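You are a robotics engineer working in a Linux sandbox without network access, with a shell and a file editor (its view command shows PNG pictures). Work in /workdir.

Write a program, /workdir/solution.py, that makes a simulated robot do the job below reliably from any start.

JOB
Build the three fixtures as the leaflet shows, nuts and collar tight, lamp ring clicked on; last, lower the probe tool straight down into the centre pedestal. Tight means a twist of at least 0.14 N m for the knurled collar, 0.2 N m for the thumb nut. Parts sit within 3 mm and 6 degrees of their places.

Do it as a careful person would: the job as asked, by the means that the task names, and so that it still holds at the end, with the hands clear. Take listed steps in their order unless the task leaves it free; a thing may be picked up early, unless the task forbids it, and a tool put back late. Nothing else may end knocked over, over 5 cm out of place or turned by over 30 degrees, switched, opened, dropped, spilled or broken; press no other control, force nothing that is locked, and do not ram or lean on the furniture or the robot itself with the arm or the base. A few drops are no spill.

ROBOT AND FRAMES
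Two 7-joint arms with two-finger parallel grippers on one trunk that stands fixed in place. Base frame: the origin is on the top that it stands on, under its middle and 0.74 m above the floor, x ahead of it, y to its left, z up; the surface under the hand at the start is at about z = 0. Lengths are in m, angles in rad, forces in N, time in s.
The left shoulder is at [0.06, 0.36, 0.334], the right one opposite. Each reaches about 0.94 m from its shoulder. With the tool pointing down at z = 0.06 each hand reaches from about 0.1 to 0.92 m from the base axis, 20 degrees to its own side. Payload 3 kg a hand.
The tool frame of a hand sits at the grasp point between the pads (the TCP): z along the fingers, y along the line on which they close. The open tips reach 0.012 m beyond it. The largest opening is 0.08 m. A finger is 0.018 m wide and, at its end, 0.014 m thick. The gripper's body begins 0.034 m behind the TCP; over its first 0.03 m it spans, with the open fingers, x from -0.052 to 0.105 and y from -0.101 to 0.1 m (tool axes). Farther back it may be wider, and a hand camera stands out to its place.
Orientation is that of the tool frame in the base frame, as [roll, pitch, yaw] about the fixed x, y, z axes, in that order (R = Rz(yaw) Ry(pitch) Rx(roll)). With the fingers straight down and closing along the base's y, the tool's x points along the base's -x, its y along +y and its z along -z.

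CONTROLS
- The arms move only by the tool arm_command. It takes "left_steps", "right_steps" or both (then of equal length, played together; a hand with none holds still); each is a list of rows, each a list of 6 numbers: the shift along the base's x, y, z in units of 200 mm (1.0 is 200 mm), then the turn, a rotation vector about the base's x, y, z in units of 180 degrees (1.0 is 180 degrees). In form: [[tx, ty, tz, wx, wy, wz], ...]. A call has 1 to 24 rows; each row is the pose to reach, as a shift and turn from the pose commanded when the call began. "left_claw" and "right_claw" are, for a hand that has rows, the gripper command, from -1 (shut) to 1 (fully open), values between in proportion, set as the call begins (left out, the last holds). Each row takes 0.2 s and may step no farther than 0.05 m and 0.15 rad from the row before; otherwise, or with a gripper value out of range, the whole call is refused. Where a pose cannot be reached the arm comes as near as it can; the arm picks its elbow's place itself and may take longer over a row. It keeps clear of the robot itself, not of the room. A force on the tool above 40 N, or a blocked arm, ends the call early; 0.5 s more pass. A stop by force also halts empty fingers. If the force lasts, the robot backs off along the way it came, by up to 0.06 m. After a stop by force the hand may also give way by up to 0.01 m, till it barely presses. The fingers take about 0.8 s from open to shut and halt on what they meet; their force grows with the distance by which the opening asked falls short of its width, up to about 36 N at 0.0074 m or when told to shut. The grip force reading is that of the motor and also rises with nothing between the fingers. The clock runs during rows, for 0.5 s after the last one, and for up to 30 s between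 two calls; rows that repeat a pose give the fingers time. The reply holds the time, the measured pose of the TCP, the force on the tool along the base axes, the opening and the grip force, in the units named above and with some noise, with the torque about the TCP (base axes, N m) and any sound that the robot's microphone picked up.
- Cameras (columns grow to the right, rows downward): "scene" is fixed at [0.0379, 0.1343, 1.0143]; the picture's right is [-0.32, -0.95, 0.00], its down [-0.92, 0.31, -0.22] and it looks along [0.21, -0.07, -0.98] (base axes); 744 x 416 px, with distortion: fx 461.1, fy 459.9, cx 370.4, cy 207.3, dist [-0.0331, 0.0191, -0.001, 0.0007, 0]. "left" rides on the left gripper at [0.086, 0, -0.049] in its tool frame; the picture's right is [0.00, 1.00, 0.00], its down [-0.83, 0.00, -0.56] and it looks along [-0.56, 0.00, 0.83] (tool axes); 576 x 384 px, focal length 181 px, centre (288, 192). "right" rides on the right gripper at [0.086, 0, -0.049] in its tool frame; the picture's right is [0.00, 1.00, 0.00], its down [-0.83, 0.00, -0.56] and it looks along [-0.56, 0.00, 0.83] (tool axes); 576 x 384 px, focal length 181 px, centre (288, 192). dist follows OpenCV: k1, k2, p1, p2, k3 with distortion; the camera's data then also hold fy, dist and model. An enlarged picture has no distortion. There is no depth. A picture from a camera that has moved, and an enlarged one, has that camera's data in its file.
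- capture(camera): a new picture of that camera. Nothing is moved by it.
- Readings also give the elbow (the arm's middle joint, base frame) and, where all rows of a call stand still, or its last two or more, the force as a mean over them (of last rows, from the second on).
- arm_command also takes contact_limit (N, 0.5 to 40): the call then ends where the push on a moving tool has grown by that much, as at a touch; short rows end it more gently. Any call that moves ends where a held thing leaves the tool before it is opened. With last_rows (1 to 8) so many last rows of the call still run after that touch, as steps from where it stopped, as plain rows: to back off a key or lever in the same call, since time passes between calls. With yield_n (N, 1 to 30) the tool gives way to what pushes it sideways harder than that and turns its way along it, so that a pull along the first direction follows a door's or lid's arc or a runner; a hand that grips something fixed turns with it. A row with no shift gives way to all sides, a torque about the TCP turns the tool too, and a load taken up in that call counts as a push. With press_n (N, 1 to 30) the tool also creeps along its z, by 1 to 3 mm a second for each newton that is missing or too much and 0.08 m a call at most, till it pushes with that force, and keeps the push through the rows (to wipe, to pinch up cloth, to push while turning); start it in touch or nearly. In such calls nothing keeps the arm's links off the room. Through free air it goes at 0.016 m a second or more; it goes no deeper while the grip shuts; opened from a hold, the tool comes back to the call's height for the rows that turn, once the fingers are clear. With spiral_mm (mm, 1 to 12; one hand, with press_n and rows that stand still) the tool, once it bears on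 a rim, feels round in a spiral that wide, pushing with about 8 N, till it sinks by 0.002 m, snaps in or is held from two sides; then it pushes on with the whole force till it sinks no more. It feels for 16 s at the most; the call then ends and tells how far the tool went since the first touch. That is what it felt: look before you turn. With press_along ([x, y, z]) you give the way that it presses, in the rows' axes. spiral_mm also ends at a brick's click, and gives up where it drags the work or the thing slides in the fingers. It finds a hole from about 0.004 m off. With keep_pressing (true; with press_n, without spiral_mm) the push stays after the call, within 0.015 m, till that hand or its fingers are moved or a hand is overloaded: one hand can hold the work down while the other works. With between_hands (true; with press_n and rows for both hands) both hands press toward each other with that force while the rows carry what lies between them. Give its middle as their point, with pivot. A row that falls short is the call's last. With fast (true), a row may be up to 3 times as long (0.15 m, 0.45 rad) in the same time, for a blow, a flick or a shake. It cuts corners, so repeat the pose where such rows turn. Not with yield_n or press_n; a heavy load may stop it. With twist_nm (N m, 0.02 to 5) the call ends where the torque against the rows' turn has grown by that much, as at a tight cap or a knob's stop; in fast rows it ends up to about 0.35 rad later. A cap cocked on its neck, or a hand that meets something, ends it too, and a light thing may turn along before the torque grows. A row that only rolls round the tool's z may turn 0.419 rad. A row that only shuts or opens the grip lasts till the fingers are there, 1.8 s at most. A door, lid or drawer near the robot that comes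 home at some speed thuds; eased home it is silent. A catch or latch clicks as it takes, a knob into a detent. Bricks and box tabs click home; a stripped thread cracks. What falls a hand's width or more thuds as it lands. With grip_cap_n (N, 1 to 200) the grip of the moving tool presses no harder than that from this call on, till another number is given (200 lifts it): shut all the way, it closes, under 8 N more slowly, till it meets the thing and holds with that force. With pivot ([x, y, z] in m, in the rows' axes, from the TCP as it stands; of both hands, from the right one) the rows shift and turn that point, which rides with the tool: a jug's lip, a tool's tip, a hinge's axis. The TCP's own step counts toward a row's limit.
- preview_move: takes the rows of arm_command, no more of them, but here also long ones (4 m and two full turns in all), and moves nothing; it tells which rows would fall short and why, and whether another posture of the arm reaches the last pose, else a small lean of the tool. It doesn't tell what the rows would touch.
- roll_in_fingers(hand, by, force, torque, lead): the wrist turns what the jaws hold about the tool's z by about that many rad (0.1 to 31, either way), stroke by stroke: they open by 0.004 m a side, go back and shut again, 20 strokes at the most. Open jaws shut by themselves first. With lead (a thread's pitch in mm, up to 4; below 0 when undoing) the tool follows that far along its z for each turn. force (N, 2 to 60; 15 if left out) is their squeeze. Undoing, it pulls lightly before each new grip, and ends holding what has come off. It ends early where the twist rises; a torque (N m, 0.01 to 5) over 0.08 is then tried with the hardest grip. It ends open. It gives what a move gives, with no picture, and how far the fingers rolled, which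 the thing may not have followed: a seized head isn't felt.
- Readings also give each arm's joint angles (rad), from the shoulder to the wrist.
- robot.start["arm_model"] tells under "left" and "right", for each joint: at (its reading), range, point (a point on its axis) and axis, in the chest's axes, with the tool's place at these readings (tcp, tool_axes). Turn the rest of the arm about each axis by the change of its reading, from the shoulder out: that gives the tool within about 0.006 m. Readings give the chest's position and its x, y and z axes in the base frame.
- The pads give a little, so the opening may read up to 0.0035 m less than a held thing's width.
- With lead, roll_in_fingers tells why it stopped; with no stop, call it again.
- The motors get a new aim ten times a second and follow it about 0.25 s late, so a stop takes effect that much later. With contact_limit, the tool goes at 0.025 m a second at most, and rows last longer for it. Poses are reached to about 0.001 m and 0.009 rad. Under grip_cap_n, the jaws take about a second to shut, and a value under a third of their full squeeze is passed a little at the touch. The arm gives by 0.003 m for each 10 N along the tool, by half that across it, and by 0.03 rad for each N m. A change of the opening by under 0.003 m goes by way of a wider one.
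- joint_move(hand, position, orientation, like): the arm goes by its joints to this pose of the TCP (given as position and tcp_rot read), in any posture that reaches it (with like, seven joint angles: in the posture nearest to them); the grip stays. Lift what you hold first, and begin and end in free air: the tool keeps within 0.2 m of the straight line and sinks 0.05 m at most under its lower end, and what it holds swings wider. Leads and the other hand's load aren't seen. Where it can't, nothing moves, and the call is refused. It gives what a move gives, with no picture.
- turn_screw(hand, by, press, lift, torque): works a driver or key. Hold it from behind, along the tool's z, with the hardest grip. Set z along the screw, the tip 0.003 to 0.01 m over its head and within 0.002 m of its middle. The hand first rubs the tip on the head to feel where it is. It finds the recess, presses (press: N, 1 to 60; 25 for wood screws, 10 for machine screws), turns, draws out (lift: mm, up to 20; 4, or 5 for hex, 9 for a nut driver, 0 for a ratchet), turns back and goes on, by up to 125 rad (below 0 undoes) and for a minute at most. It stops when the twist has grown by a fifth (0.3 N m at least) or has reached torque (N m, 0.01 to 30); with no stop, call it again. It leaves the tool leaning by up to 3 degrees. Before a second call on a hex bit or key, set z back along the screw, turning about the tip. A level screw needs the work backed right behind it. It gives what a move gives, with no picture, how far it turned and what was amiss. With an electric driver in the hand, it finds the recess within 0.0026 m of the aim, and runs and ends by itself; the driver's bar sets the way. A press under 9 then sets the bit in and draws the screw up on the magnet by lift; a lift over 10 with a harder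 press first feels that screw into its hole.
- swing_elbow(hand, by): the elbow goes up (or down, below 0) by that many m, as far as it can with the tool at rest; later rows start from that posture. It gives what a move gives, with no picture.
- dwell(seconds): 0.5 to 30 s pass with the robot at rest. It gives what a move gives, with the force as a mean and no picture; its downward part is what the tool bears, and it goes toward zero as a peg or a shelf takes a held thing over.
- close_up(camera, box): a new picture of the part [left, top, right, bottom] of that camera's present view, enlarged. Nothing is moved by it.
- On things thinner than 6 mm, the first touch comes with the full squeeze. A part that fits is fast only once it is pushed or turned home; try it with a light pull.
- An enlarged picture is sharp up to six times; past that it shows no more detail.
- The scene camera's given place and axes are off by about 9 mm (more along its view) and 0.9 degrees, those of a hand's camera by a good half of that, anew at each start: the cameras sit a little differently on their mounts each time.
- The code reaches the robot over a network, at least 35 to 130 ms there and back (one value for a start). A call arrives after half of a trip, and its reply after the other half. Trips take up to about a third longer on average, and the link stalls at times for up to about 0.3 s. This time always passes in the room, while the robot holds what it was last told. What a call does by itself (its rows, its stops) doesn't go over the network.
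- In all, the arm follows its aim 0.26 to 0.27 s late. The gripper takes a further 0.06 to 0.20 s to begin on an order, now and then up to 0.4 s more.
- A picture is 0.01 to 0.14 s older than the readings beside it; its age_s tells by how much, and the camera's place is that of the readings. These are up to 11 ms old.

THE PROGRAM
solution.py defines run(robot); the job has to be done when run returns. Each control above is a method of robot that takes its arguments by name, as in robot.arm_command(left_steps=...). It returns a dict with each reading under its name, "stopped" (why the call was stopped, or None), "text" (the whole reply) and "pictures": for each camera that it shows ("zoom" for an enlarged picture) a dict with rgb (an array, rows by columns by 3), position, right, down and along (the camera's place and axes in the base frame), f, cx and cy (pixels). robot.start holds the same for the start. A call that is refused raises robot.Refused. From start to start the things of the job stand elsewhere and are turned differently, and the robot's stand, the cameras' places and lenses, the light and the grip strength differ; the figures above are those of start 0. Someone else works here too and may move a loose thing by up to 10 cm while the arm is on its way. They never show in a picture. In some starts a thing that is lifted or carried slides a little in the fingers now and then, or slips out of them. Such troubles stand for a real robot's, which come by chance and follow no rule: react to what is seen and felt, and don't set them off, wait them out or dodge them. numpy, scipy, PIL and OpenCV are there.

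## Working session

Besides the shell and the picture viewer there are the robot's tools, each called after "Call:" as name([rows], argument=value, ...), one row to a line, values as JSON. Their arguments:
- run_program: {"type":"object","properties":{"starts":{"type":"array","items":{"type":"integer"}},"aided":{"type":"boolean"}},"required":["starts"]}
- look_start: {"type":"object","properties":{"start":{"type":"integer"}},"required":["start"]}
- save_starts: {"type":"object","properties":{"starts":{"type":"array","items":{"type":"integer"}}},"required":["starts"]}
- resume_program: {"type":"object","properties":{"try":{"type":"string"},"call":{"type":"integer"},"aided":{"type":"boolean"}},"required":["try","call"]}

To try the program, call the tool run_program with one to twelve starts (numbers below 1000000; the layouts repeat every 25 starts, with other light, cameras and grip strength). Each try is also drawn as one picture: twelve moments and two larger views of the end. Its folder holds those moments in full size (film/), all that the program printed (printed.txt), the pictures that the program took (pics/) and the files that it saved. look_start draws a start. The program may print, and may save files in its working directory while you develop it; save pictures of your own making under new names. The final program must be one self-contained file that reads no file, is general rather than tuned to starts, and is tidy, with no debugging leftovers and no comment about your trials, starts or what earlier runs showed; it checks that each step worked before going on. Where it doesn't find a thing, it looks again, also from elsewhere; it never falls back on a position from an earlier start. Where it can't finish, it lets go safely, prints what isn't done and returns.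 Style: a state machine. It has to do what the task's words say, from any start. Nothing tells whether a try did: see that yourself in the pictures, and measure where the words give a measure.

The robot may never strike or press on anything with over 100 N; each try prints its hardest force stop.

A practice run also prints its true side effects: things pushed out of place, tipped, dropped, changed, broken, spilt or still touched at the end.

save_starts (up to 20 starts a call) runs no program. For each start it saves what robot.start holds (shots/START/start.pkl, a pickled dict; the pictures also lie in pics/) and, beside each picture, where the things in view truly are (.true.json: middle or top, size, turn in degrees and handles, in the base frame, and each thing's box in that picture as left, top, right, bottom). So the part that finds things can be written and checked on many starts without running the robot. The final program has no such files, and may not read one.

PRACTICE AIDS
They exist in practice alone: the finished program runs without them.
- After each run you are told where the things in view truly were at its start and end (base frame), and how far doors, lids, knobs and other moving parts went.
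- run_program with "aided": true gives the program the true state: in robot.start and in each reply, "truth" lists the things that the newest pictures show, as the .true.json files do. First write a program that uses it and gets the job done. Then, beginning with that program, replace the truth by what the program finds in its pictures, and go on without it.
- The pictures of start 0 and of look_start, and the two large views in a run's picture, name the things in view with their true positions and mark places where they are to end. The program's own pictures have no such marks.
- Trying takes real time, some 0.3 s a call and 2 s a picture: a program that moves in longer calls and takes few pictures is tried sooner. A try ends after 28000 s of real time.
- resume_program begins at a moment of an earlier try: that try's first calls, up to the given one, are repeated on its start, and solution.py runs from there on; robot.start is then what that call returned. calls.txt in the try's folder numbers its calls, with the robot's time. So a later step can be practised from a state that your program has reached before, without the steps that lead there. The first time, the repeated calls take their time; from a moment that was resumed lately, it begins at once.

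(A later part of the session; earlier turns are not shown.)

```bash
cd /workdir && sed -n 271,520p src/g_job.py; cat hooks.py; cat xdrop.py; cat build.sh
```

```text
    def feasible(self, plan):
        """Whether the arm has a way to the part and on to its goal."""
        arm, opening = plan.arm, plan.grip.width + CLEARANCE
        pick = self.scene[self.part] * plan.grip.pose
        if any(arm is other and np.linalg.norm(turn_of(pose.R.T @ pick.R)) < 4 * DEG and np.linalg.norm(pose.p - pick.p) < 8 * MM
               for other, pose in self.unreachable):
            return False
        way = self.scene.route(arm, arm.aim, arm.joints, self.descent(plan), opening)
        return bool(way and (plan.purpose is Purpose.DRAG or self.scene.route(
            arm, pick, way.joints_at_end, self.delivery(plan, plan.grip.pose), opening, (self.part, plan.grip.pose.inv()))))

    def descent(self, plan):
        """The hand's last poses on its way to the part."""
        pick = self.scene[self.part] * plan.grip.pose
        return [pick * HOVER, pick] + [plan.goal * plan.grip.pose] * (plan.purpose is Purpose.DRAG)

    def delivery(self, plan, grip):
        """The hand's last poses on the part's way to its goal."""
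        lift = {Purpose.SEAT: self.step.depth + 16 * MM, Purpose.FETCH: 14 * MM, Purpose.PASS: 0}[plan.purpose]
        return [(plan.goal * grip).shifted(UP * lift), plan.goal * grip]

    def seated(self, pose, above=0.0):
        """Whether a part at this pose is in its seat, or no more than so far above it. Tools may lean in their holes."""
        error = self.scene.seat(self.step).inv() * pose
        swing = abs(wrap(error.yaw, self.part.period)) if self.part.period else 0
        play = 2 if self.part in TOOLS else 1
        return (np.linalg.norm(error.p[:2]) < 2.3 * MM * play and -2.3 * MM < error.p[2] < 2.3 * MM + above
                and swing < 4.5 * DEG and error.tilt < 4.5 * DEG * play)

    def plan(self):
        if self.fastened and self.seated(self.scene[self.part]):
            self.done += 1
            return State.NEXT_STEP
        self.rounds += 1
        self.chosen = next(filter(self.feasible, Planner(self.scene, self.step).plans()), None)
        if self.chosen and self.rounds <= ROUNDS:
            return State.APPROACH
        self.problem = "there is no way to grip it"
        return State.GIVE_UP

    def approach(self):
        """Brings the hand over the part and takes a close look at it."""
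        guess, grip = self.scene[self.part], self.chosen.grip
        self.make_way(self.arm)
        stopped = self.travel(self.arm, *self.descent(self.chosen), opening=grip.width + CLEARANCE)
        if stopped:
            self.unreachable.append((self.arm, guess * grip.pose))
            return State.PLAN if stopped == NO_WAY else self.retry(f"the arm did not get there ({stopped})", State.PLAN)
        fit = self.recognise(spins(self.part, guess), [self.sight(self.arm, (self.part, guess))], 6 * MM)
        if fit.support < (LIKELY - 0.08 if self.inspected else SURE):
            return State.INSPECT if fit.support > 0.3 or self.inspected else self.retry("it is not where it was", self.seek())
        self.scene[self.part] = fit.pose
        if np.linalg.norm(turn_of(fit.pose.R @ guess.R.T)) > 10 * DEG:
            return State.PLAN
        if self.chosen.purpose is Purpose.DRAG:
            return State.DRAG
        if self.scene.effort(self.arm, fit.pose, grip, self.scene.obstacles(self.part, near=fit.pose.p)) == np.inf:
            return State.PLAN
        return State.GRASP

    def drag(self):
        """Slides the part along under the fingertips. It lags behind them, so it is then looked for anew."""
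        arm, pose = self.arm, self.scene[self.part]
        start, shift = pose * self.chosen.grip.pose, (self.chosen.goal.p - pose.p) * [1, 1, 0]
        arm.settle(start.shifted(UP * 4 * MM), start.R[:, 2])
        arm.touch(start.shifted(-UP * 6 * MM), 3)
        stopped = arm.move(arm.aim.shifted(shift), speed=0.03, press_n=5, press_along=[0, 0, -1])
        arm.move(arm.aim.shifted(UP * 8 * MM), arm.aim.shifted(UP * 8 * MM) * HOVER, speed=0.08, rest=2)
        self.unreachable.append((arm, start))
        state = self.seek(pose.p + shift / 2)
        return self.retry("it could not be slid", state) if stopped else state

    def close_on(self, arm, hand, grip):
        """Takes the part with the hand at this pose. Returns what went wrong, or None."""
        part, back = self.part, hand.R[:, 2]
        clear = (grip.pose.to_local(part.skin)[:, 2].max() + TIP + 3 * MM)
        arm.settle(hand.shifted(back * clear), back)
        if arm.touch(hand, 6) and np.linalg.norm(arm.pose.p - hand.p) > 2.2 * MM:
            return "the fingers met something on their way to it"
        arm.set_opening(0)
        return None if grip.fits(arm.opening) else "the fingers did not close on it"

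    def back_off(self, arm, grip, by=HOVER):
        arm.set_opening(max(grip.width + CLEARANCE, arm.opening))
        arm.move(arm.pose * by, speed=0.08, rest=2)

    def grasp(self):
        arm, grip, pose = self.arm, self.chosen.grip, self.scene[self.part]
        problem = self.close_on(arm, pose * grip.pose, grip)
        if problem:
            self.back_off(arm, grip)
            self.unreachable.append((arm, pose * grip.pose))
            return self.retry(problem, State.INSPECT)
        self.held = grip.pose.inv().shifted(arm.pose.to_local((pose * grip.pose).p) * [1, 0, 1])
        if self.step.thread and self.seated(pose, self.step.thread):
            return State.SCREW if self.step.twist else State.CLICK
        return State.CARRY

    def carry(self):
        path = self.delivery(self.chosen, self.held.inv())
        if self.travel(self.arm, *path) or not self.holding():
            return State.RECOVER
        if self.chosen.purpose is Purpose.FETCH:
            self.arm.touch(path[-1].shifted(-UP * MM), 3)
        return {Purpose.SEAT: State.ALIGN, Purpose.FETCH: State.RELEASE, Purpose.PASS: State.TAKE}[self.chosen.purpose]

    def take(self):
        """The other hand takes the part by its top, and the first lets go."""
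        part, giver, sequel = self.part, self.arm, self.chosen.sequel
        taker, grip, guess = sequel.arm, sequel.grip, self.arm.pose * self.held
        if self.travel(taker, guess * grip.pose * STAND_OFF, guess * grip.pose, opening=grip.width + CLEARANCE):
            self.park(taker)
            return State.RECOVER
        views = [self.sight(arm, (part, guess), margin=10 * MM) for arm in self.arms]
        views = [view.behind(other.blockers) for view, other in zip(views, views[::-1])]
        pose = self.in_both_views(guess, views).pose
        problem = self.close_on(taker, pose * grip.pose, grip) if self.holding() else "it is gone"
        loser = taker if problem else giver
        if not problem:
            self.held = grip.pose.inv().shifted(taker.pose.to_local((pose * grip.pose).p) * [1, 0, 1])
        self.back_off(loser, grip if problem else self.chosen.grip, STAND_OFF)
        self.chosen = self.chosen if problem else sequel
        self.park(loser)
        return State.RECOVER if problem or not self.holding() else State.CARRY

    def recover(self):
        """After a carry that went wrong: takes the part back, or looks for it if it has left the fingers."""
        arm, origin = self.arm, self.scene[self.part]
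        if self.holding():
            self.unreachable.append((arm, origin * self.chosen.grip.pose))
            self.chosen = self.chosen._replace(goal=origin, purpose=Purpose.FETCH)
            return self.retry("the way was blocked", State.CARRY)
        centre, self.held = (arm.pose * self.held).p, None
        arm.move(arm.pose * HOVER, speed=0.1)
        return self.retry("it slipped out of the fingers", self.seek(centre))

    # ------------------------------------------------------------ putting it in

    def align(self):
        """Measures the held part and its host in one picture."""
        step, arm, goal = self.step, self.arm, self.chosen.goal
        host = self.scene[step.host]
        on_plate = step.host is BASE_PLATE
        view = self.sight(arm, (self.part, arm.pose * self.held), (self.part, goal) if on_plate else (step.host, host))
        held = self.in_hand(view)
        self.held = view.hand.inv() * held.pose
        if not on_plate:
            fit = self.refine(step.host, host, [view], 2 * MM if step.host is CORE else MM, [(held.pose, self.part.shape)])
            if fit.support > LIKELY:
                self.scene[step.host] = fit.pose
        skew = wrap(self.scene[step.host].yaw - self.scene[BASE_PLATE].yaw, np.pi)
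        self.skew = skew if step.host is CORE and abs(skew) > 2.5 * DEG else 0.0
        self.chosen = self.chosen._replace(goal=Pose(self.scene.seat(step).p, goal.R))
        return State.INSERT

    def height(self):
        """How far the held part is above its goal."""
        return (self.arm.pose * self.held).p[2] - self.chosen.goal.p[2]

    def insert(self):
        step, arm = self.step, self.arm
        seated, allowed = self.chosen.goal * Pose.level((0, 0, 0), self.skew) * self.held.inv(), step.thread + 2.2 * MM
        arm.settle(seated.shifted(UP * (step.depth + 1.5 * MM)))
        self.link.heard = ""
        arm.touch(seated.shifted(-UP * 6 * MM), 7)
        before = np.inf
        while self.holding() and allowed < self.height() < before - 1.5 * MM:
            before = self.height()
            arm.move(arm.aim, rest=2, press_n=10, press_along=[0, 0, -1], spiral_mm=min(2 + self.failures, 4))
        if not self.holding():
            return State.RECOVER
        if self.height() > allowed + (0 if step.thread else np.clip(step.depth - 5 * MM, 0, 4 * MM)):
            arm.move(self.delivery(self.chosen, self.held.inv())[0], speed=0.04, rest=2)
            return self.retry("it did not go in", State.ALIGN)
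        if self.skew:
            turns = (-self.skew - np.sign(self.skew) * SLOT_PLAY, -self.skew)
            arm.move(*(arm.aim.shifted(UP * MM).turned(UP * angle, np.zeros(3)) for angle in turns), rest=2)
        return State.SCREW if step.twist else State.CLICK if step.click else State.RELEASE

    def screw(self):
        """Starts the thread under a light push, then turns the part down, setting the fingers back after every few strokes."""
        arm, seated, twist = self.arm, self.chosen.goal * self.held.inv(), self.step.twist
        stroke = min(arm.roll(arm.aim) + (45 * arm.side + 145) * DEG, 145 * DEG)
        arm.move(arm.aim.turned(-UP * stroke, np.zeros(3)), press_n=4, press_along=[0, 0, -1], twist_nm=twist)
        arm.set_opening(self.chosen.grip.width + CLEARANCE)
        for _ in range(14):
            arm.move(Pose.level(seated.p + UP * MM, arm.pose.yaw), speed=0.03, rest=1)
            reply = self.link.call("roll_in_fingers", hand=arm.hand, by=10, force=20, torque=twist * 1.5, lead=1.0)
            arm.aim = arm.pose
            if reply["stopped"] or "stopped:" in reply["text"]:
                break
        self.fastened = "rose to the torque" in reply["text"]
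        return State.RELEASE

    def click(self):
        """Presses the part home until it is heard to snap on, or holds against a light pull."""
        arm = self.arm
        if "snap" not in self.link.heard:
            arm.move(arm.aim, rest=10, press_n=self.step.click, press_along=[0, 0, -1])
            arm.move(arm.aim, rest=4, press_n=1, press_along=[0, 0, -1])
        if "snap" not in self.link.heard and not arm.touch(arm.aim.shifted(UP * 5 * MM), 4):
            arm.move(self.delivery(self.chosen, self.held.inv())[0], speed=0.04, rest=2)
            return self.retry("it did not click on", State.ALIGN)
        self.fastened = True
        return State.RELEASE

    def release(self):
        goal = self.chosen.goal
        self.scene[self.part] = Pose(np.r_[(self.arm.pose * self.held).p[:2], goal.p[2]], goal.R)
        self.held, self.inspected = None, False
        self.back_off(self.arm, self.chosen.grip)
        return State.CHECK

    def check(self):
        """Looks at the part where it was left."""
        guess = self.scene[self.part]
        fit = self.refine(self.part, guess, [self.sight(self.arm, (self.part, guess))], 3 * MM)
        if fit.support < SURE or self.chosen.purpose is Purpose.SEAT and not self.seated(fit.pose):
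            return State.INSPECT
        self.scene[self.part] = fit.pose
        return State.PLAN

    # ------------------------------------------------------------ ending

    def give_up(self):
        """Puts back what the hand holds, and tells what is left to do."""
        if self.held and self.holding():
            place = self.scene[self.part] * self.held.inv()
            self.travel(self.arm, place.shifted(UP * 14 * MM))
            self.arm.touch(self.arm.aim.shifted(-UP * (self.arm.aim * self.held).p[2]), 3)
            self.arm.set_opening(self.chosen.grip.width + CLEARANCE)
        self.held = None
        print(f"Stopped at the {self.part.name}: {self.problem}.")
        print("Not done:", ", ".join(step.part.name for step in STEPS[self.done:]))
        return State.RETIRE

    def retire(self):
        for arm in self.arms:
            self.park(arm)
        return State.DONE


def run(robot):
    Job(robot).run()


# ======================= development hooks
import pickle, time, io, re, traceback
from PIL import Image
np.set_printoptions(precision=2, suppress=True, linewidth=200)
cv2.setNumThreads(1)
_LOG = open('log.txt', 'w')
_N = {'calls': 0, 'state': 0, 'pic': 0}
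def log(*a):
    _print(*a, file=_LOG, flush=True)
_print = print
def show(P): return '(%.1f %.1f %.1f y%.1f t%.1f)' % (*(P.p * 1000), P.yaw / DEG, P.tilt / DEG)
def overlay(view, items, gamma=0.7):
    im = (255 * (view.smooth / 255) ** gamma).astype(np.uint8)
    for shape, pose in items:
        e = Edges(shape, pose, view, 0.6 * MM, np.clip(shape_size(shape) / 25, 0.6 * MM, 3 * MM))
        if not len(e.points): continue
        e.match(0.4 * MM); ok = (np.abs(e.errors(pose)) < np.maximum(0.45 * MM, 1.1 * e.scale)) & (e.weight > 0.25)
        for p, o in zip(e.pixels, ok):
            cv2.circle(im, tuple(int(round(x * 16)) for x in p), 12, (0, 255, 0) if o else (255, 0, 255), -1, cv2.LINE_AA, 4)
    return Image.fromarray(im).rotate(180)
_KINDS = {k.name: k for k in [BASE_PLATE, LEAFLET, PARTS_RACK, TOOL_RACK, STAND] + [s.part for s in STEPS]}
class _P(pickle.Pickler):
    def persistent_id(s, o):
        if isinstance(o, Kind): return ('kind', o.name)
        if isinstance(o, Link): return ('link', '')
        if isinstance(o, State): return ('state', o.name)
        if isinstance(o, Purpose): return ('purpose', o.name)
        if isinstance(o, type) and o.__name__ in globals() and globals()[o.__name__] is o and o.__module__ == Pose.__module__: return ('class', o.__name__)
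class _U(pickle.Unpickler):
    def persistent_load(s, i):
        return _KINDS[i[1]] if i[0] == 'kind' else s.link if i[0] == 'link' else State[i[1]] if i[0] == 'state' else Purpose[i[1]] if i[0] == 'purpose' else globals()[i[1]]
def dump(o, f): 
    with open(f, 'wb') as h: _P(h).dump(o)
_call = Link.call
def _logged(self, control, **k):
    t = time.time()
    try: r = _call(self, control, **k)
    except self.robot.Refused as e:
        log('  *REFUSED', control, e); raise
    _N['calls'] += 1
    if control in ('capture', 'close_up'): return r
    if control == 'preview_move':
        log('   #%d preview %s' % (_N['calls'], 'ok' if 'every row is in reach' in r['text'] else r['text'][:150])); return r
    h = k.get('hand') or ('left' if 'left_steps' in k else 'right')
    opts = {a: (round(b, 3) if isinstance(b, float) else b) for a, b in k.items() if 'steps' not in a and a not in ('hand', 'position', 'orientation', 'like')}
    R = Rotation.from_euler('xyz', r[h + '_tcp_rot']).as_matrix() @ FLIP
    said = ' | '.join(l for l in r['text'].split('\n') if not re.match(r'(clock|left_|right_|chest|left joints|right joints|stops so far)', l) and l.strip())
    said = re.sub('the force on the tool changed by as much as was asked[^|]*', 'TOUCH', said).replace('; the commanded pose is now the measured one', '').replace(' tool went since the first touch', '').replace('it sank and bears again, or is held from two sides', 'SANK').replace('stopped in row', 'stop row').replace(' (right hand)', '').replace(' (left hand)', '')
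    log(('  *' if said or 'press_n' in k or 'contact_limit' in k or control not in ('arm_command', 'joint_move') else '   ') + '#%d t%.0f %s%s %s %s -> %s o%.1f F%s T%s q%s %s' % (_N['calls'], r['clock'], h[0], len(k.get(h + '_steps', '')), '' if control == 'arm_command' else control, opts or '',
        show(Pose(r[h + '_position'], R)), r[h + '_opening'] * 1000, r[h + '_wrist_force'], r[h + '_ft_torque'], str(np.round(r[h + '_joint angles'], 1).tolist()).replace(' ', ''), said[:420]))
    return r
Link.call = _logged
def _watch(name, get):
    f = getattr(Job, name)
    def g(self, *a, **k):
        r = f(self, *a, **k)
        kind, guess, views = get(self, *a, **k)
        _N['pic'] += 1
        log('  FIT%d %s %s sup %.2f n%d d=%s %s' % (_N['pic'], name, kind.name, r.support, r.count, (r.pose.p - guess.p) * 1000, show(r.pose)))
        overlay(views[0], [(kind.shape, r.pose)]).save('fit%03d.jpg' % _N['pic'], quality=88)
        dump((kind, guess, r.pose, [(v.__dict__ | {'smooth': v.smooth.round().astype(np.uint8)}) for v in views]), 'fit%03d.pkl' % _N['pic'])
        return r
    setattr(Job, name, g)
_watch('refine', lambda self, kind, guess, views, shift, also=(), **k: (kind, guess, [v.behind(self.scene.blockers(kind, guess.p) + list(also)) for v in views]))
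_watch('in_hand', lambda self, view, *a, **k: (self.part, view.hand * self.held, [view]))
_watch('slanted', lambda self, kind, guess, views: (kind, guess, views))
_watch("in_both_views", lambda self, guess, views: (self.part, guess, views))
_enter = Job.enter
STOP = lambda job, state: False
def _entered(self, state):
    _N['state'] += 1
    if STOP(self, state): return State.DONE
    keep = {k: v for k, v in self.__dict__.items() if not (k in ('tiles', 'overviews') and state.value > State.MAP.value)}
    if state.value > State.MAP.value:
        for a in self.arms: a.shots = []
    if state.name in ('MAP', 'NEXT_STEP', 'PLAN', 'GRASP', 'ALIGN', 'INSERT', 'SCREW', 'CLICK', 'SEARCH', 'DRAG', 'CARRY', 'RELEASE', 'INSPECT', 'TAKE'):
        dump((state, keep, dict(_N)), 'state%03d.pkl' % _N['state'])
    extra = ''
    if state is State.APPROACH: extra = '%s grip %s w%.0f goal %s %s' % (self.arm.hand, show(self.chosen.grip.pose), self.chosen.grip.width * 1000, show(self.chosen.goal), self.chosen.purpose.name)
    if state is State.RELEASE and self.held: extra = 'height %.2f' % (self.height() * 1000)
    log('S%d #%d %s %s real %.0f %s' % (_N['state'], _N['calls'], state.name, self.part.name if self.done < len(STEPS) else '', time.time() - _T0, extra))
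    r = _enter(self, state)
    if state is State.MAP:
        for k, t in self.scene.things.items(): log('    ', k.name, show(t.pose))
    return r
Job.enter = _entered
def print(*a):
    _print(*a); log('PRINT', *a)
_T0 = time.time()
RESUME = None
def run(robot):
    try:
        if RESUME is None:
            return Job(robot).run()
        import base64, zlib
        u = _U(io.BytesIO(zlib.decompress(base64.b64decode(RESUME)))); u.link = Link(robot)
        state, keep, n = u.load(); _N.update(n); _N['state'] -= 1
        job = Job.__new__(Job); job.tiles, job.overviews = {}, {}; job.__dict__.update(keep)
        if 'left_position' not in robot.start: u.link.call('dwell', seconds=0.5)
        resumed(job, state)
    except Exception:
        log(traceback.format_exc()); raise
def resumed(job, state): job.run(state)
_ih = Job.in_hand
def _in_hand(self, view):
    r = _ih(self, view)
    guess, shape, frame = view.hand * self.held, self.part.shape, (view.hand.R, view.hand.p)
    spread = np.array([0.5 * MM, 0.25 * MM, 0.3 * MM, 0.004, 0.01, 0.004 * bool(self.part.period)])
    slid = search_shape(shape, guess, [view], step_grid((4 * MM, MM), 0, (8 * MM, MM), 0, (12 * DEG, 3 * DEG), 0), spread * [2, 1, 10, 1, 6, 1], *frame)
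    log('    slid %.2f %.2f' % (r.support, slid.support), view.hand.to_local(slid.pose.p) * 1000 - self.held.p * 1000, turn_of(guess.R.T @ slid.pose.R) / DEG)
    return r
Job.in_hand = _in_hand
# drop every part once on purpose
SEED = 1
ONLY = None
_D = {'left': None, 'seen': set()}
_carry = Job.carry
def carry(self):
    rng = np.random.default_rng([SEED, self.done, int(self.link.robot.start['left_position'][0] * 1e4), int(self.link.robot.start['left_position'][1] * 1e4) % 1000])
    if self.part not in _D['seen'] and (ONLY is None or self.done in ONLY):
        _D['seen'].add(self.part)
        far = np.linalg.norm((self.chosen.goal.p - self.scene[self.part].p)[:2])
        _D['left'], _D['width'] = int(rng.uniform(2, 5 + far / 0.018)), self.chosen.grip.width
    r = _carry(self); _D['left'] = None
    return r
Job.carry = carry
_call2 = Link.call
def _dropping(self, control, **k):
    if _D['left'] is None or control != 'arm_command': return _call2(self, control, **k)
    h = 'left' if 'left_steps' in k else 'right'; rows = k[h + '_steps']
    if len(rows) < _D['left']:
        _D['left'] -= len(rows); return _call2(self, control, **k)
    n, _D['left'] = _D['left'], None
    _call2(self, control, **{h + '_steps': rows[:n]})
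    r = _call2(self, control, **{h + '_steps': [[0] * 6] * 2, h + '_claw': min((_D['width'] + 0.004) / 0.04 - 1, 1)})
    log('  *DROP at', np.array(r[h + '_position']) * 1000)
    r = _call2(self, control, **{h + '_steps': [[0] * 6], h + '_claw': -1})
    return dict(r, stopped='dropped')
Link.call = _dropping
def screw(self):
    self.held = None; self.back_off(self.arm, self.chosen.grip)
    self.scene[self.part] = self.chosen.goal.shifted(UP * self.step.thread); self.done += 1
    return State.NEXT_STEP
Job.screw = screw
_give = Job.give_up
LOST = set()
def give_up(self):
    _give(self); LOST.add(self.part); self.done += 1
    return State.NEXT_STEP
Job.give_up = give_up
_next = Job.next_step
def next_step(self):
    while self.done < len(STEPS) and (self.step.host in LOST or self.part in (STEEL, BLUE_RING) and CHROME in LOST
                                      or self.part is NUTS[0] and ROTARY in LOST or self.part is NUTS[1] and NEST in LOST):
        LOST.add(self.part); self.done += 1
    return _next(self)
Job.next_step = next_step
_print0 = _print
def print(*a):
    log('PRINT', *a)
    if 'Stopped' in str(a[0]): _print0(*a)
#!/bin/bash
# build.sh clean | build.sh [-r statefile] [extra.py]
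cd /workdir
if [ "$1" = clean ]; then cat src/[a-y]_*.py > solution.py; exit; fi
cat src/[a-y]_*.py hooks.py > solution.py
if [ "$1" = -r ]; then python3 -c "
import base64,zlib,sys
print('RESUME =',repr(base64.b64encode(zlib.compress(open('$2','rb').read())).decode()))" >> solution.py
n=$(basename $2 .pkl | sed 's/state0*//'); grep "^S$n " $(dirname $2)/log.txt; shift 2; fi
[ -n "$1" ] && cat $1 >> solution.py
python3 -m py_compile solution.py
```

```bash
cd /workdir && cat ls1 lq; ./ls1 runs/033_start8 | cut -c1-420
```

```text
#!/bin/bash
# one line per step: what happened
python3 - "$@" <<'E'
import re,sys
for d in sys.argv[1:]:
    print('==',d); cur=None; out=''; ns=0
    for l in open(d+'/log.txt'):
        m=re.match(r'S(\d+) #(\d+) (\w+) (.*?) real (\d+) ?(.*)',l)
        if m:
            if m[3]!='SEARCH' and ns: out+=' search×%d'%ns; ns=0
            if m[3]=='NEXT_STEP': out+='\nS%s %ss %s:'%(m[1],m[5],m[4])
            elif m[3]=='APPROACH': out+=' %s%s'%(m[6].split()[-1].lower(),m[6][0].upper())
            elif m[3]=='SEARCH': ns+=1
            elif m[3]=='INSPECT': out+=' insp'
            elif m[3]=='GIVE_UP': out+=' GIVEUP(S%s)'%m[1]
        elif 'DROP' in l: out+=' DROP(%s)'%','.join('%.0f'%float(x) for x in re.findall(r'-?[\d.]+',l))
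        elif l.startswith('PRINT') and 'Not done' not in l and 'Stopped' not in l: out+=' [%s]'%re.sub(r'it |the ','',l.split(': ',1)[1].strip())[:22]
        elif 'passed its limit' in l: out+=' 40N!'
        elif 'spiral' in l: out+=' spiral'
        elif 'REFUSED' in l: out+=' refused'
        elif 'Traceback' in l: out+=' CRASH'
    print('\n'.join(x for x in out.split('\n') if x and not re.fullmatch(r'S\d+ \d+s [a-z ]*:( insp)?( fetch[LR])?( seat[LR])?',x)))
E
#!/bin/bash
# lq dir [from-pattern] [n] : compact log from the first line that matches
W=${W:-210} ./lg $1 | grep -vE "FIT.*sup (0.[89]|1)" | sed -E 's/grip \([^)]*\) //; s/stop row [0-9]+: //; s/([0-9]\.[0-9]{2})[0-9]{5,}/\1/g; s/the force on the tool passed its limit at 40 N.*/40N!/' | sed -n "/${2:-S}/,\$p" | head -${3:-40}
== runs/033_start8
S4 112s rotary base: seatR DROP(272,151,51) [slipped out of fingers] search×2 insp passL insp passR [way was blocked] passR spiral
S42 578s pedestal block: fetchR DROP(372,-446,123) [slipped out of fingers] search×2 insp seatR
S60 770s nest base: seatL refused fetchL DROP(237,-68,59) [slipped out of fingers] search×2 insp search×1 insp dragR 40N! [could not be slid] search×2 insp dragR 40N! [could not be slid] search×2 insp dragR 40N! [could not be slid] search×2 insp search×1 insp search×2 insp dragR search×2 insp dragR 40N! [could not be slid] search×2 insp dragR search×2 insp seatR
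S123 1623s first thumb nut: seatL DROP(430,167,104) [slipped out of fingers] search×3 insp fetchL [fingers met something ] insp fetchR [fingers met something ] insp GIVEUP(S142)
S143 1806s second thumb nut: fetchR DROP(473,-280,96) [slipped out of fingers] search×2 insp seatL
S159 1891s chrome barrel: seatL DROP(386,205,96) [slipped out of fingers] search×3 insp search×3 insp dragR search×3 insp search×2 insp search×1 insp search×2 insp search×1 insp search×1 insp search×4 insp search×9 insp search×4 insp search×1 insp refused refused refused refused refused refused refused refused refused refused refused refused refused refused search×15 GIVEUP(S229)
S230 3941s steel plate: seatL DROP(383,73,133) [slipped out of fingers] search×2 insp dragR search×2 insp dragL search×2 insp dragL search×2 insp fetchL passL
S274 4522s green cell: seatR refused seatR seatR seatR fetchL refused 40N! [arm did not get there ] fetchL refused fetchL refused fetchL refused 40N! [arm did not get there ] fetchL DROP(330,424,52) [slipped out of fingers] search×2 insp fetchL passL
S316 4836s pedestal barrel: seatL DROP(385,78,102) [slipped out of fingers] search×2 insp seatL
S334 4956s knurled collar: seatR DROP(353,86,117) [slipped out of fingers] search×2 insp seatL
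S350 5106s lamp ring: seatL DROP(428,276,67) [slipped out of fingers] search×2 insp fetchL passL
S377 5344s reader housing: fetchR DROP(387,-384,121) [slipped out of fingers] search×2 insp refused refused refused fetchL fetchL fetchL fetchL refused fetchL fetchL dragR refused dragR refused dragR refused dragR refused dragR refused dragR refused dragR refused GIVEUP(S413)
S414 5632s key tool: seatR refused seatL refused refused seatR DROP(406,-269,126) [slipped out of fingers] search×2 insp seatR
```

```bash
cd /workdir && ./ls1 runs/033_start9 | cut -c1-420; grep -c REFUSED runs/033_start*/log.txt runs/032_start*/log.txt; grep REFUSED runs/033_start8/log.txt | cut -c1-200 | sort | uniq -c
```

```text
== runs/033_start9
S4 114s rotary base: seatR DROP(254,148,53) [slipped out of fingers] search×2 insp search×1 insp search×1 insp search×1 insp search×2 insp seatR [slipped out of fingers] search×2 insp dragL search×2 insp seatL spiral
S45 625s pedestal block: fetchR DROP(420,-440,131) [slipped out of fingers] search×2 insp search×1 insp search×9 insp search×1 insp search×7 insp search×6 insp search×1 insp search×1 insp search×1 insp refused refused refused refused refused refused search×7 insp refused refused search×4 insp search×1 insp refused refused refused refused refused search×4 GIVEUP(S108)
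S109 4002s nest base: seatL refused fetchL refused fetchL refused fetchR refused fetchR refused fetchR refused fetchL refused fetchR refused fetchR refused fetchL refused fetchL refused dragR refused search×2 insp seatL DROP(238,-157,59) [slipped out of fingers] search×2 insp search×1 insp dragR search×2 insp seatL spiral
S163 4576s first thumb nut: seatL DROP(404,315,107) [slipped out of fingers] search×2 insp passL
S181 4762s second thumb nut: fetchR DROP(331,-421,130) [slipped out of fingers] search×2 insp fetchR insp fetchR [fingers did not close ] insp [is not where was] search×2 insp fetchR passR
S215 5054s chrome barrel: seatL DROP(384,206,98) [slipped out of fingers] search×3 insp search×1 insp search×2 insp search×2 insp search×1 insp search×9 insp GIVEUP(S246)
S247 5903s steel plate: fetchL DROP(251,-176,80) [slipped out of fingers] search×2 insp fetchL seatR
S271 6075s key tool: seatR DROP(404,-350,175) [slipped out of fingers] search×2 insp GIVEUP(S281)
runs/033_start8/log.txt:34
runs/033_start9/log.txt:25
runs/032_start3/log.txt:3
runs/032_start4/log.txt:11
     34   *REFUSED joint_move it found no way there; nothing moved
```

```bash
cd /workdir && grep -n -B3 -A3 REFUSED runs/033_start8/log.txt | grep -v FIT | cut -c1-230 | sed -n '1,12p'; echo ......; awk '/^S274 /,/^S297 /' runs/033_start8/log.txt | cut -c1-250 | head -60
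```

```text
312-   #235 t506 r0 joint_move  -> (359.8 -640.1 280.0 y-20.2 t0.1) o35.3 F[0.3, -0.1, 0.4] T[-0.02, 0.02, 0.0] q[-0.7,-0.4,-0.0,2.6,-0.0,0.9,-0.4] 
313-   #236 t507 r2   -> (359.9 -640.0 280.0 y-20.1 t0.2) o35.3 F[0.1, 0.0, 0.1] T[0.01, 0.01, 0.0] q[-0.7,-0.4,-0.0,2.6,-0.0,0.9,-0.4] 
314-   #237 t510 l0 joint_move  -> (529.7 205.3 250.1 y-33.4 t0.4) o59.5 F[0.7, 0.5, -0.5] T[-0.02, 0.01, -0.03] q[0.3,-0.1,0.1,2.4,-0.0,0.8,-0.3] 
315:  *REFUSED joint_move it found no way there; nothing moved
316-   #238 t516 l24   -> (366.0 -87.7 210.1 y-65.8 t0.1) o59.5 F[0.1, -0.4, -0.7] T[0.01, 0.02, -0.01] q[0.6,0.2,0.4,2.2,-0.1,0.8,-0.1] 
317-  *#239 t520 l16   -> (173.8 -198.8 180.9 y-85.7 t0.1) o59.5 F[0.3, -1.3, -0.9] T[0.03, 0.0, 0.01] q[0.9,0.3,0.5,2.1,-0.2,0.8,0.0] left hand out of reach, approached as far as the arm can: row 15 (row 15: the arm would meet th
318-S63 #239 PLAN nest base real 783 
--
1167-   #972 t2647 r0 joint_move  -> (359.4 -640.6 279.9 y-20.0 t0.1) o79.8 F[1.1, 0.2, 0.5] T[0.0, 0.01, -0.02] q[-0.7,-0.3,-0.0,2.6,-0.0,0.9,-0.4] 
1168-   #973 t2648 r2   -> (359.5 -640.7 280.0 y-19.9 t0.1) o79.8 F[0.5, -0.6, -0.1] T[-0.02, 0.01, 0.01] q[-0.7,-0.3,-0.0,2.6,-0.0,0.9,-0.4] 
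1169-   #974 t2651 l0 joint_move  -> (512.5 194.8 263.1 y-31.6 t12.4) o79.8 F[0.3, -1.2, 1.1] T[-0.08, -0.02, 0.01] q[0.2,0.0,0.1,2.2,-0.0,1.1,-0.2] 
1170:  *REFUSED joint_move it found no way there; nothing moved
......
S274 #1229 NEXT_STEP green cell real 4522 
S275 #1229 PLAN green cell real 4522 
S276 #1229 APPROACH green cell real 4523 right grip (0.0 0.0 27.5 y165.0 t0.0) w14 goal (346.7 -49.7 18.2 y-165.0 t0.0) SEAT
   #1230 t3380 r0 joint_move  -> (327.8 206.9 106.8 y104.7 t1.4) o19.0 F[-0.4, 0.0, 0.9] T[0.0, 0.0, 0.02] q[1.1,0.5,0.0,1.9,0.0,0.7,-0.7] 
  *REFUSED joint_move it found no way there; nothing moved
  *#1231 t3385 r14   -> (264.2 343.7 86.4 y145.1 t0.6) o19.0 F[0.2, -0.4, -0.7] T[0.01, 0.01, 0.01] q[0.6,1.3,1.1,1.3,-1.2,1.2,-0.8] right hand out of reach, approached as far as the arm can: row 10 (row 10: the arm would meet the other arm; short by
S277 #1231 PLAN green cell real 4531 
S278 #1231 APPROACH green cell real 4532 right grip (0.0 0.0 27.5 y180.0 t0.0) w14 goal (346.7 -49.7 18.2 y-180.0 t0.0) SEAT
  *#1232 t3387 r7   -> (264.4 343.6 86.5 y145.0 t0.6) o19.0 F[0.0, -1.1, -0.6] T[-0.01, -0.01, 0.01] q[0.6,1.3,1.1,1.3,-1.2,1.2,-0.8] right hand out of reach, approached as far as the arm can: row 1 (row 1: the arm would meet the other arm; short by 
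  *#1233 t3389 r7   -> (264.4 343.6 86.5 y145.0 t0.6) o19.0 F[-0.8, 0.3, 0.4] T[-0.01, -0.05, -0.02] q[0.6,1.3,1.1,1.3,-1.2,1.2,-0.8] right hand out of reach, approached as far as the arm can: row 1 (row 1: the arm would meet the other arm; short by 
S279 #1233 PLAN green cell real 4537 
S280 #1233 APPROACH green cell real 4538 right grip (0.0 0.0 27.5 y-165.0 t0.0) w14 goal (346.7 -49.7 18.2 y165.0 t0.0) SEAT
  *#1234 t3391 r7   -> (264.4 343.6 86.5 y145.0 t0.6) o19.0 F[-0.8, 0.0, 0.9] T[0.0, -0.02, -0.01] q[0.6,1.3,1.1,1.3,-1.2,1.2,-0.8] right hand out of reach, approached as far as the arm can: row 1 (row 1: the arm would meet the other arm; short by 0.
  *#1235 t3393 r7   -> (264.4 343.6 86.5 y145.0 t0.6) o19.0 F[0.0, 1.4, -0.1] T[0.0, -0.01, 0.0] q[0.6,1.3,1.1,1.3,-1.2,1.2,-0.8] right hand out of reach, approached as far as the arm can: row 1 (row 1: the arm would meet the other arm; short by 0.01
S281 #1235 PLAN green cell real 4543 
S282 #1235 APPROACH green cell real 4544 right grip (0.0 0.0 27.5 y-150.0 t0.0) w14 goal (346.7 -49.7 18.2 y150.0 t0.0) SEAT
  *#1236 t3396 r7   -> (264.4 343.6 86.5 y145.0 t0.6) o19.0 F[0.1, 0.2, -0.7] T[0.03, 0.01, 0.04] q[0.6,1.3,1.1,1.3,-1.2,1.2,-0.8] right hand out of reach, approached as far as the arm can: row 1 (row 1: the arm would meet the other arm; short by 0.0
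  *#1237 t3397 r7   -> (264.4 343.6 86.5 y145.0 t0.6) o19.0 F[-0.5, 0.3, -0.2] T[0.02, 0.02, -0.01] q[0.6,1.3,1.1,1.3,-1.2,1.2,-0.8] right hand out of reach, approached as far as the arm can: row 1 (row 1: the arm would meet the other arm; short by 0
S283 #1237 PLAN green cell real 4550 
S284 #1237 APPROACH green cell real 4553 left grip (0.0 0.0 28.5 y15.0 t40.0) w14 goal (390.0 475.0 0.0 y7.3 t0.0) FETCH
  *#1238 t3402 r11   -> (264.4 343.6 86.5 y145.0 t0.6) o19.0 F[0.1, 0.9, 0.2] T[0.02, -0.02, 0.01] q[0.6,1.3,1.1,1.3,-1.2,1.2,-0.8] right hand out of reach, approached as far as the arm can: row 1 (row 1: the arm would meet the other arm; short by 0.
  *#1239 t3404 r11   -> (264.4 343.6 86.5 y145.0 t0.6) o19.0 F[1.0, 0.0, -1.2] T[-0.01, 0.01, 0.01] q[0.6,1.3,1.1,1.3,-1.2,1.2,-0.8] right hand out of reach, approached as far as the arm can: row 1 (row 1: the arm would meet the other arm; short by 0
  *REFUSED joint_move it found no way there; nothing moved
  *#1240 t3412 l24   -> (300.7 445.6 92.5 y18.5 t34.2) o18.8 F[0.7, 0.6, 0.9] T[-0.01, 0.05, 0.04] q[1.1,-1.2,-1.7,2.7,-1.0,1.5,0.8] stop row 21: the force on the tool passed its limit at 44 N (the readings are from after the stop) (hand on the other
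PRINT green cell: the arm did not get there (stopped in row 21 (left hand): the force on the tool passed its limit at 44 N (the readings are from after the stop) (hand on the other arm); the commanded pose is now the measured one)
S285 #1240 PLAN green cell real 4568 
S286 #1240 APPROACH green cell real 4571 left grip (0.0 0.0 28.2 y15.0 t45.0) w14 goal (390.0 475.0 0.0 y7.3 t0.0) FETCH
  *#1241 t3418 r11   -> (249.5 337.6 202.8 y145.5 t0.3) o19.0 F[-0.1, -0.1, 0.6] T[0.01, -0.02, 0.0] q[0.5,1.1,1.3,1.4,-1.1,1.4,-0.8] right hand out of reach, approached as far as the arm can: row 7 (row 7: the arm would meet the other arm; short by 
  *#1242 t3419 r6   -> (249.5 337.6 202.6 y145.5 t0.3) o19.0 F[-0.5, 0.2, -0.2] T[0.0, -0.01, 0.01] q[0.5,1.1,1.3,1.4,-1.1,1.4,-0.8] right hand out of reach, approached as far as the arm can: row 1 (row 1: the arm would meet the other arm; short by 0
   #1243 t3422 l0 joint_move  -> (315.2 492.6 203.4 y22.2 t23.5) o18.8 F[-0.1, -0.2, -0.2] T[0.04, -0.01, -0.02] q[0.5,-0.5,-0.9,2.7,-0.5,1.3,0.4] 
  *REFUSED joint_move it found no way there; nothing moved
  *#1244 t3426 l11   -> (284.8 446.0 116.8 y17.6 t36.9) o18.8 F[-0.8, -0.2, 1.1] T[-0.02, -0.03, 0.01] q[1.1,-1.6,-1.6,2.7,-1.1,2.0,1.0] left hand out of reach, approached as far as the arm can: row 7 (row 7: the arm would meet the other arm; short b
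S287 #1244 PLAN green cell real 4586 
S288 #1244 APPROACH green cell real 4590 left grip (0.0 0.0 28.2 y0.0 t45.0) w14 goal (390.0 475.0 0.0 y7.3 t0.0) FETCH
  *#1245 t3431 r6   -> (249.5 337.6 202.6 y145.5 t0.3) o19.0 F[0.9, 0.1, 0.6] T[0.01, 0.0, -0.01] q[0.5,1.1,1.3,1.4,-1.1,1.4,-0.8] right hand out of reach, approached as far as the arm can: row 1 (row 1: the arm would meet the other arm; short by 0.0
  *#1246 t3432 r6   -> (249.5 337.6 202.6 y145.5 t0.3) o19.0 F[0.5, 0.6, -0.3] T[-0.02, 0.0, -0.01] q[0.5,1.1,1.3,1.4,-1.1,1.4,-0.8] right hand out of reach, approached as far as the arm can: row 1 (row 1: the arm would meet the other arm; short by 0
  *REFUSED joint_move it found no way there; nothing moved
  *#1247 t3437 l24   -> (295.8 443.0 156.6 y6.3 t36.4) o18.8 F[1.7, 18.2, 25.9] T[-2.45, 0.35, -0.07] q[1.2,-1.3,-1.5,2.7,-1.0,1.9,0.9] left hand out of reach, approached as far as the arm can: row 18 (row 18: the arm would meet the other arm; short 
S289 #1247 PLAN green cell real 4602 
S290 #1247 APPROACH green cell real 4604 left grip (0.0 0.0 28.2 y30.0 t45.0) w14 goal (390.0 475.0 0.0 y7.3 t0.0) FETCH
  *#1248 t3442 r6   -> (249.1 329.2 185.2 y144.5 t3.5) o19.0 F[-1.5, -18.7, -26.7] T[-1.15, 0.96, -0.58] q[0.5,1.2,1.2,1.3,-1.0,1.4,-0.8] right hand out of reach, approached as far as the arm can: row 1 (row 1: the arm would meet the other arm; short
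  *#1249 t3443 r6   -> (249.1 329.2 185.2 y144.5 t3.5) o19.0 F[-1.8, -19.8, -26.0] T[-1.15, 0.97, -0.55] q[0.5,1.2,1.2,1.3,-1.0,1.4,-0.8] right hand out of reach, approached as far as the arm can: row 1 (row 1: the arm would meet the other arm; short
  *REFUSED joint_move it found no way there; nothing moved
  *#1250 t3448 l18   -> (280.2 437.0 149.6 y25.6 t37.2) o18.8 F[0.0, 0.7, 0.0] T[0.0, 0.02, 0.0] q[1.1,-1.7,-1.5,2.7,-1.1,2.1,1.2] stop row 13: the force on the tool passed its limit at 43 N (the readings are from after the stop) (hand on the other a
PRINT green cell: the arm did not get there (stopped in row 13 (right hand): the force on the tool passed its limit at 43 N (the readings are from after the stop) (hand on the other arm); the commanded pose is now the measured one)
S291 #1250 PLAN green cell real 4615 
S292 #1250 APPROACH green cell real 4618 left grip (0.0 0.0 28.2 y-15.0 t45.0) w14 goal (390.0 475.0 0.0 y7.3 t0.0) FETCH
   #1251 t3453 r6   -> (252.8 331.0 298.2 y144.7 t5.3) o19.0 F[0.2, -0.1, 0.0] T[0.02, 0.04, -0.02] q[0.6,1.1,1.3,1.1,-0.9,1.6,-0.8] 
   #1252 t3455 r0 joint_move  -> (581.8 -117.4 264.6 y79.7 t19.8) o19.0 F[-0.1, 0.1, -1.0] T[0.0, -0.01, -0.03] q[-0.1,0.3,0.6,1.8,-0.5,1.3,-0.6] 
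   #1253 t3458 r0 joint_move  -> (360.6 -639.3 305.2 y-20.1 t0.1) o19.0 F[-0.4, 0.4, 0.3] T[0.01, -0.02, 0.0] q[-0.7,-0.4,-0.0,2.5,-0.0,1.0,-0.4] 
   #1254 t3460 r2   -> (359.7 -638.7 279.1 y-20.1 t0.1) o19.0 F[-0.5, -0.5, 0.2] T[0.02, 0.01, 0.01] q[-0.7,-0.4,-0.0,2.6,-0.0,0.9,-0.4] 
   #1255 t3463 l0 joint_move  -> (303.3 478.4 267.8 y21.0 t24.6) o18.8 F[-0.3, 0.6, 0.1] T[-0.01, 0.01, -0.03] q[0.4,-0.8,-0.7,2.8,-0.6,1.5,0.6] 
   #1256 t3465 l0 joint_move  -> (246.7 384.0 60.0 y-15.0 t45.2) o18.8 F[-0.7, 0.1, -0.9] T[0.0, -0.01, 0.0] q[-0.1,0.1,0.1,2.8,-0.2,0.9,-0.0] 
   #1257 preview ok
   #1258 t3466 l4  {'left_claw': -0.448} -> (247.0 384.2 60.0 y-14.9 t45.1) o22.4 F[-0.2, -0.3, -0.1] T[0.03, 0.0, 0.02] q[-0.1,0.1,0.1,2.8,-0.2,0.9,-0.0] 
  FIT228 refine green cell sup 1.00 n129 d=[0.35 0.04 0.01] (216.4 392.8 -0.0 y-0.0 t0.0)
S293 #1259 GRASP green cell real 4634 
   #1260 t3468 l5   -> (227.9 389.5 39.7 y-14.9 t45.1) o22.4 F[1.0, 0.5, -0.8] T[0.0, -0.01, 0.01] q[-0.1,0.2,0.0,2.9,-0.3,0.8,-0.0] 
  *#1261 t3470 l7  {'contact_limit': 6} -> (215.7 392.3 29.3 y-14.9 t45.1) o22.4 F[0.2, 0.1, 0.3] T[0.0, -0.02, -0.02] q[-0.1,0.2,0.0,2.9,-0.3,0.8,0.0] 
   #1262 t3472 l1  {'left_claw': -1.0} -> (215.9 392.3 29.5 y-14.9 t45.1) o13.4 F[-0.4, 0.0, 0.2] T[-0.02, -0.02, -0.01] q[-0.1,0.2,0.0,2.9,-0.3,0.8,0.0] 
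```

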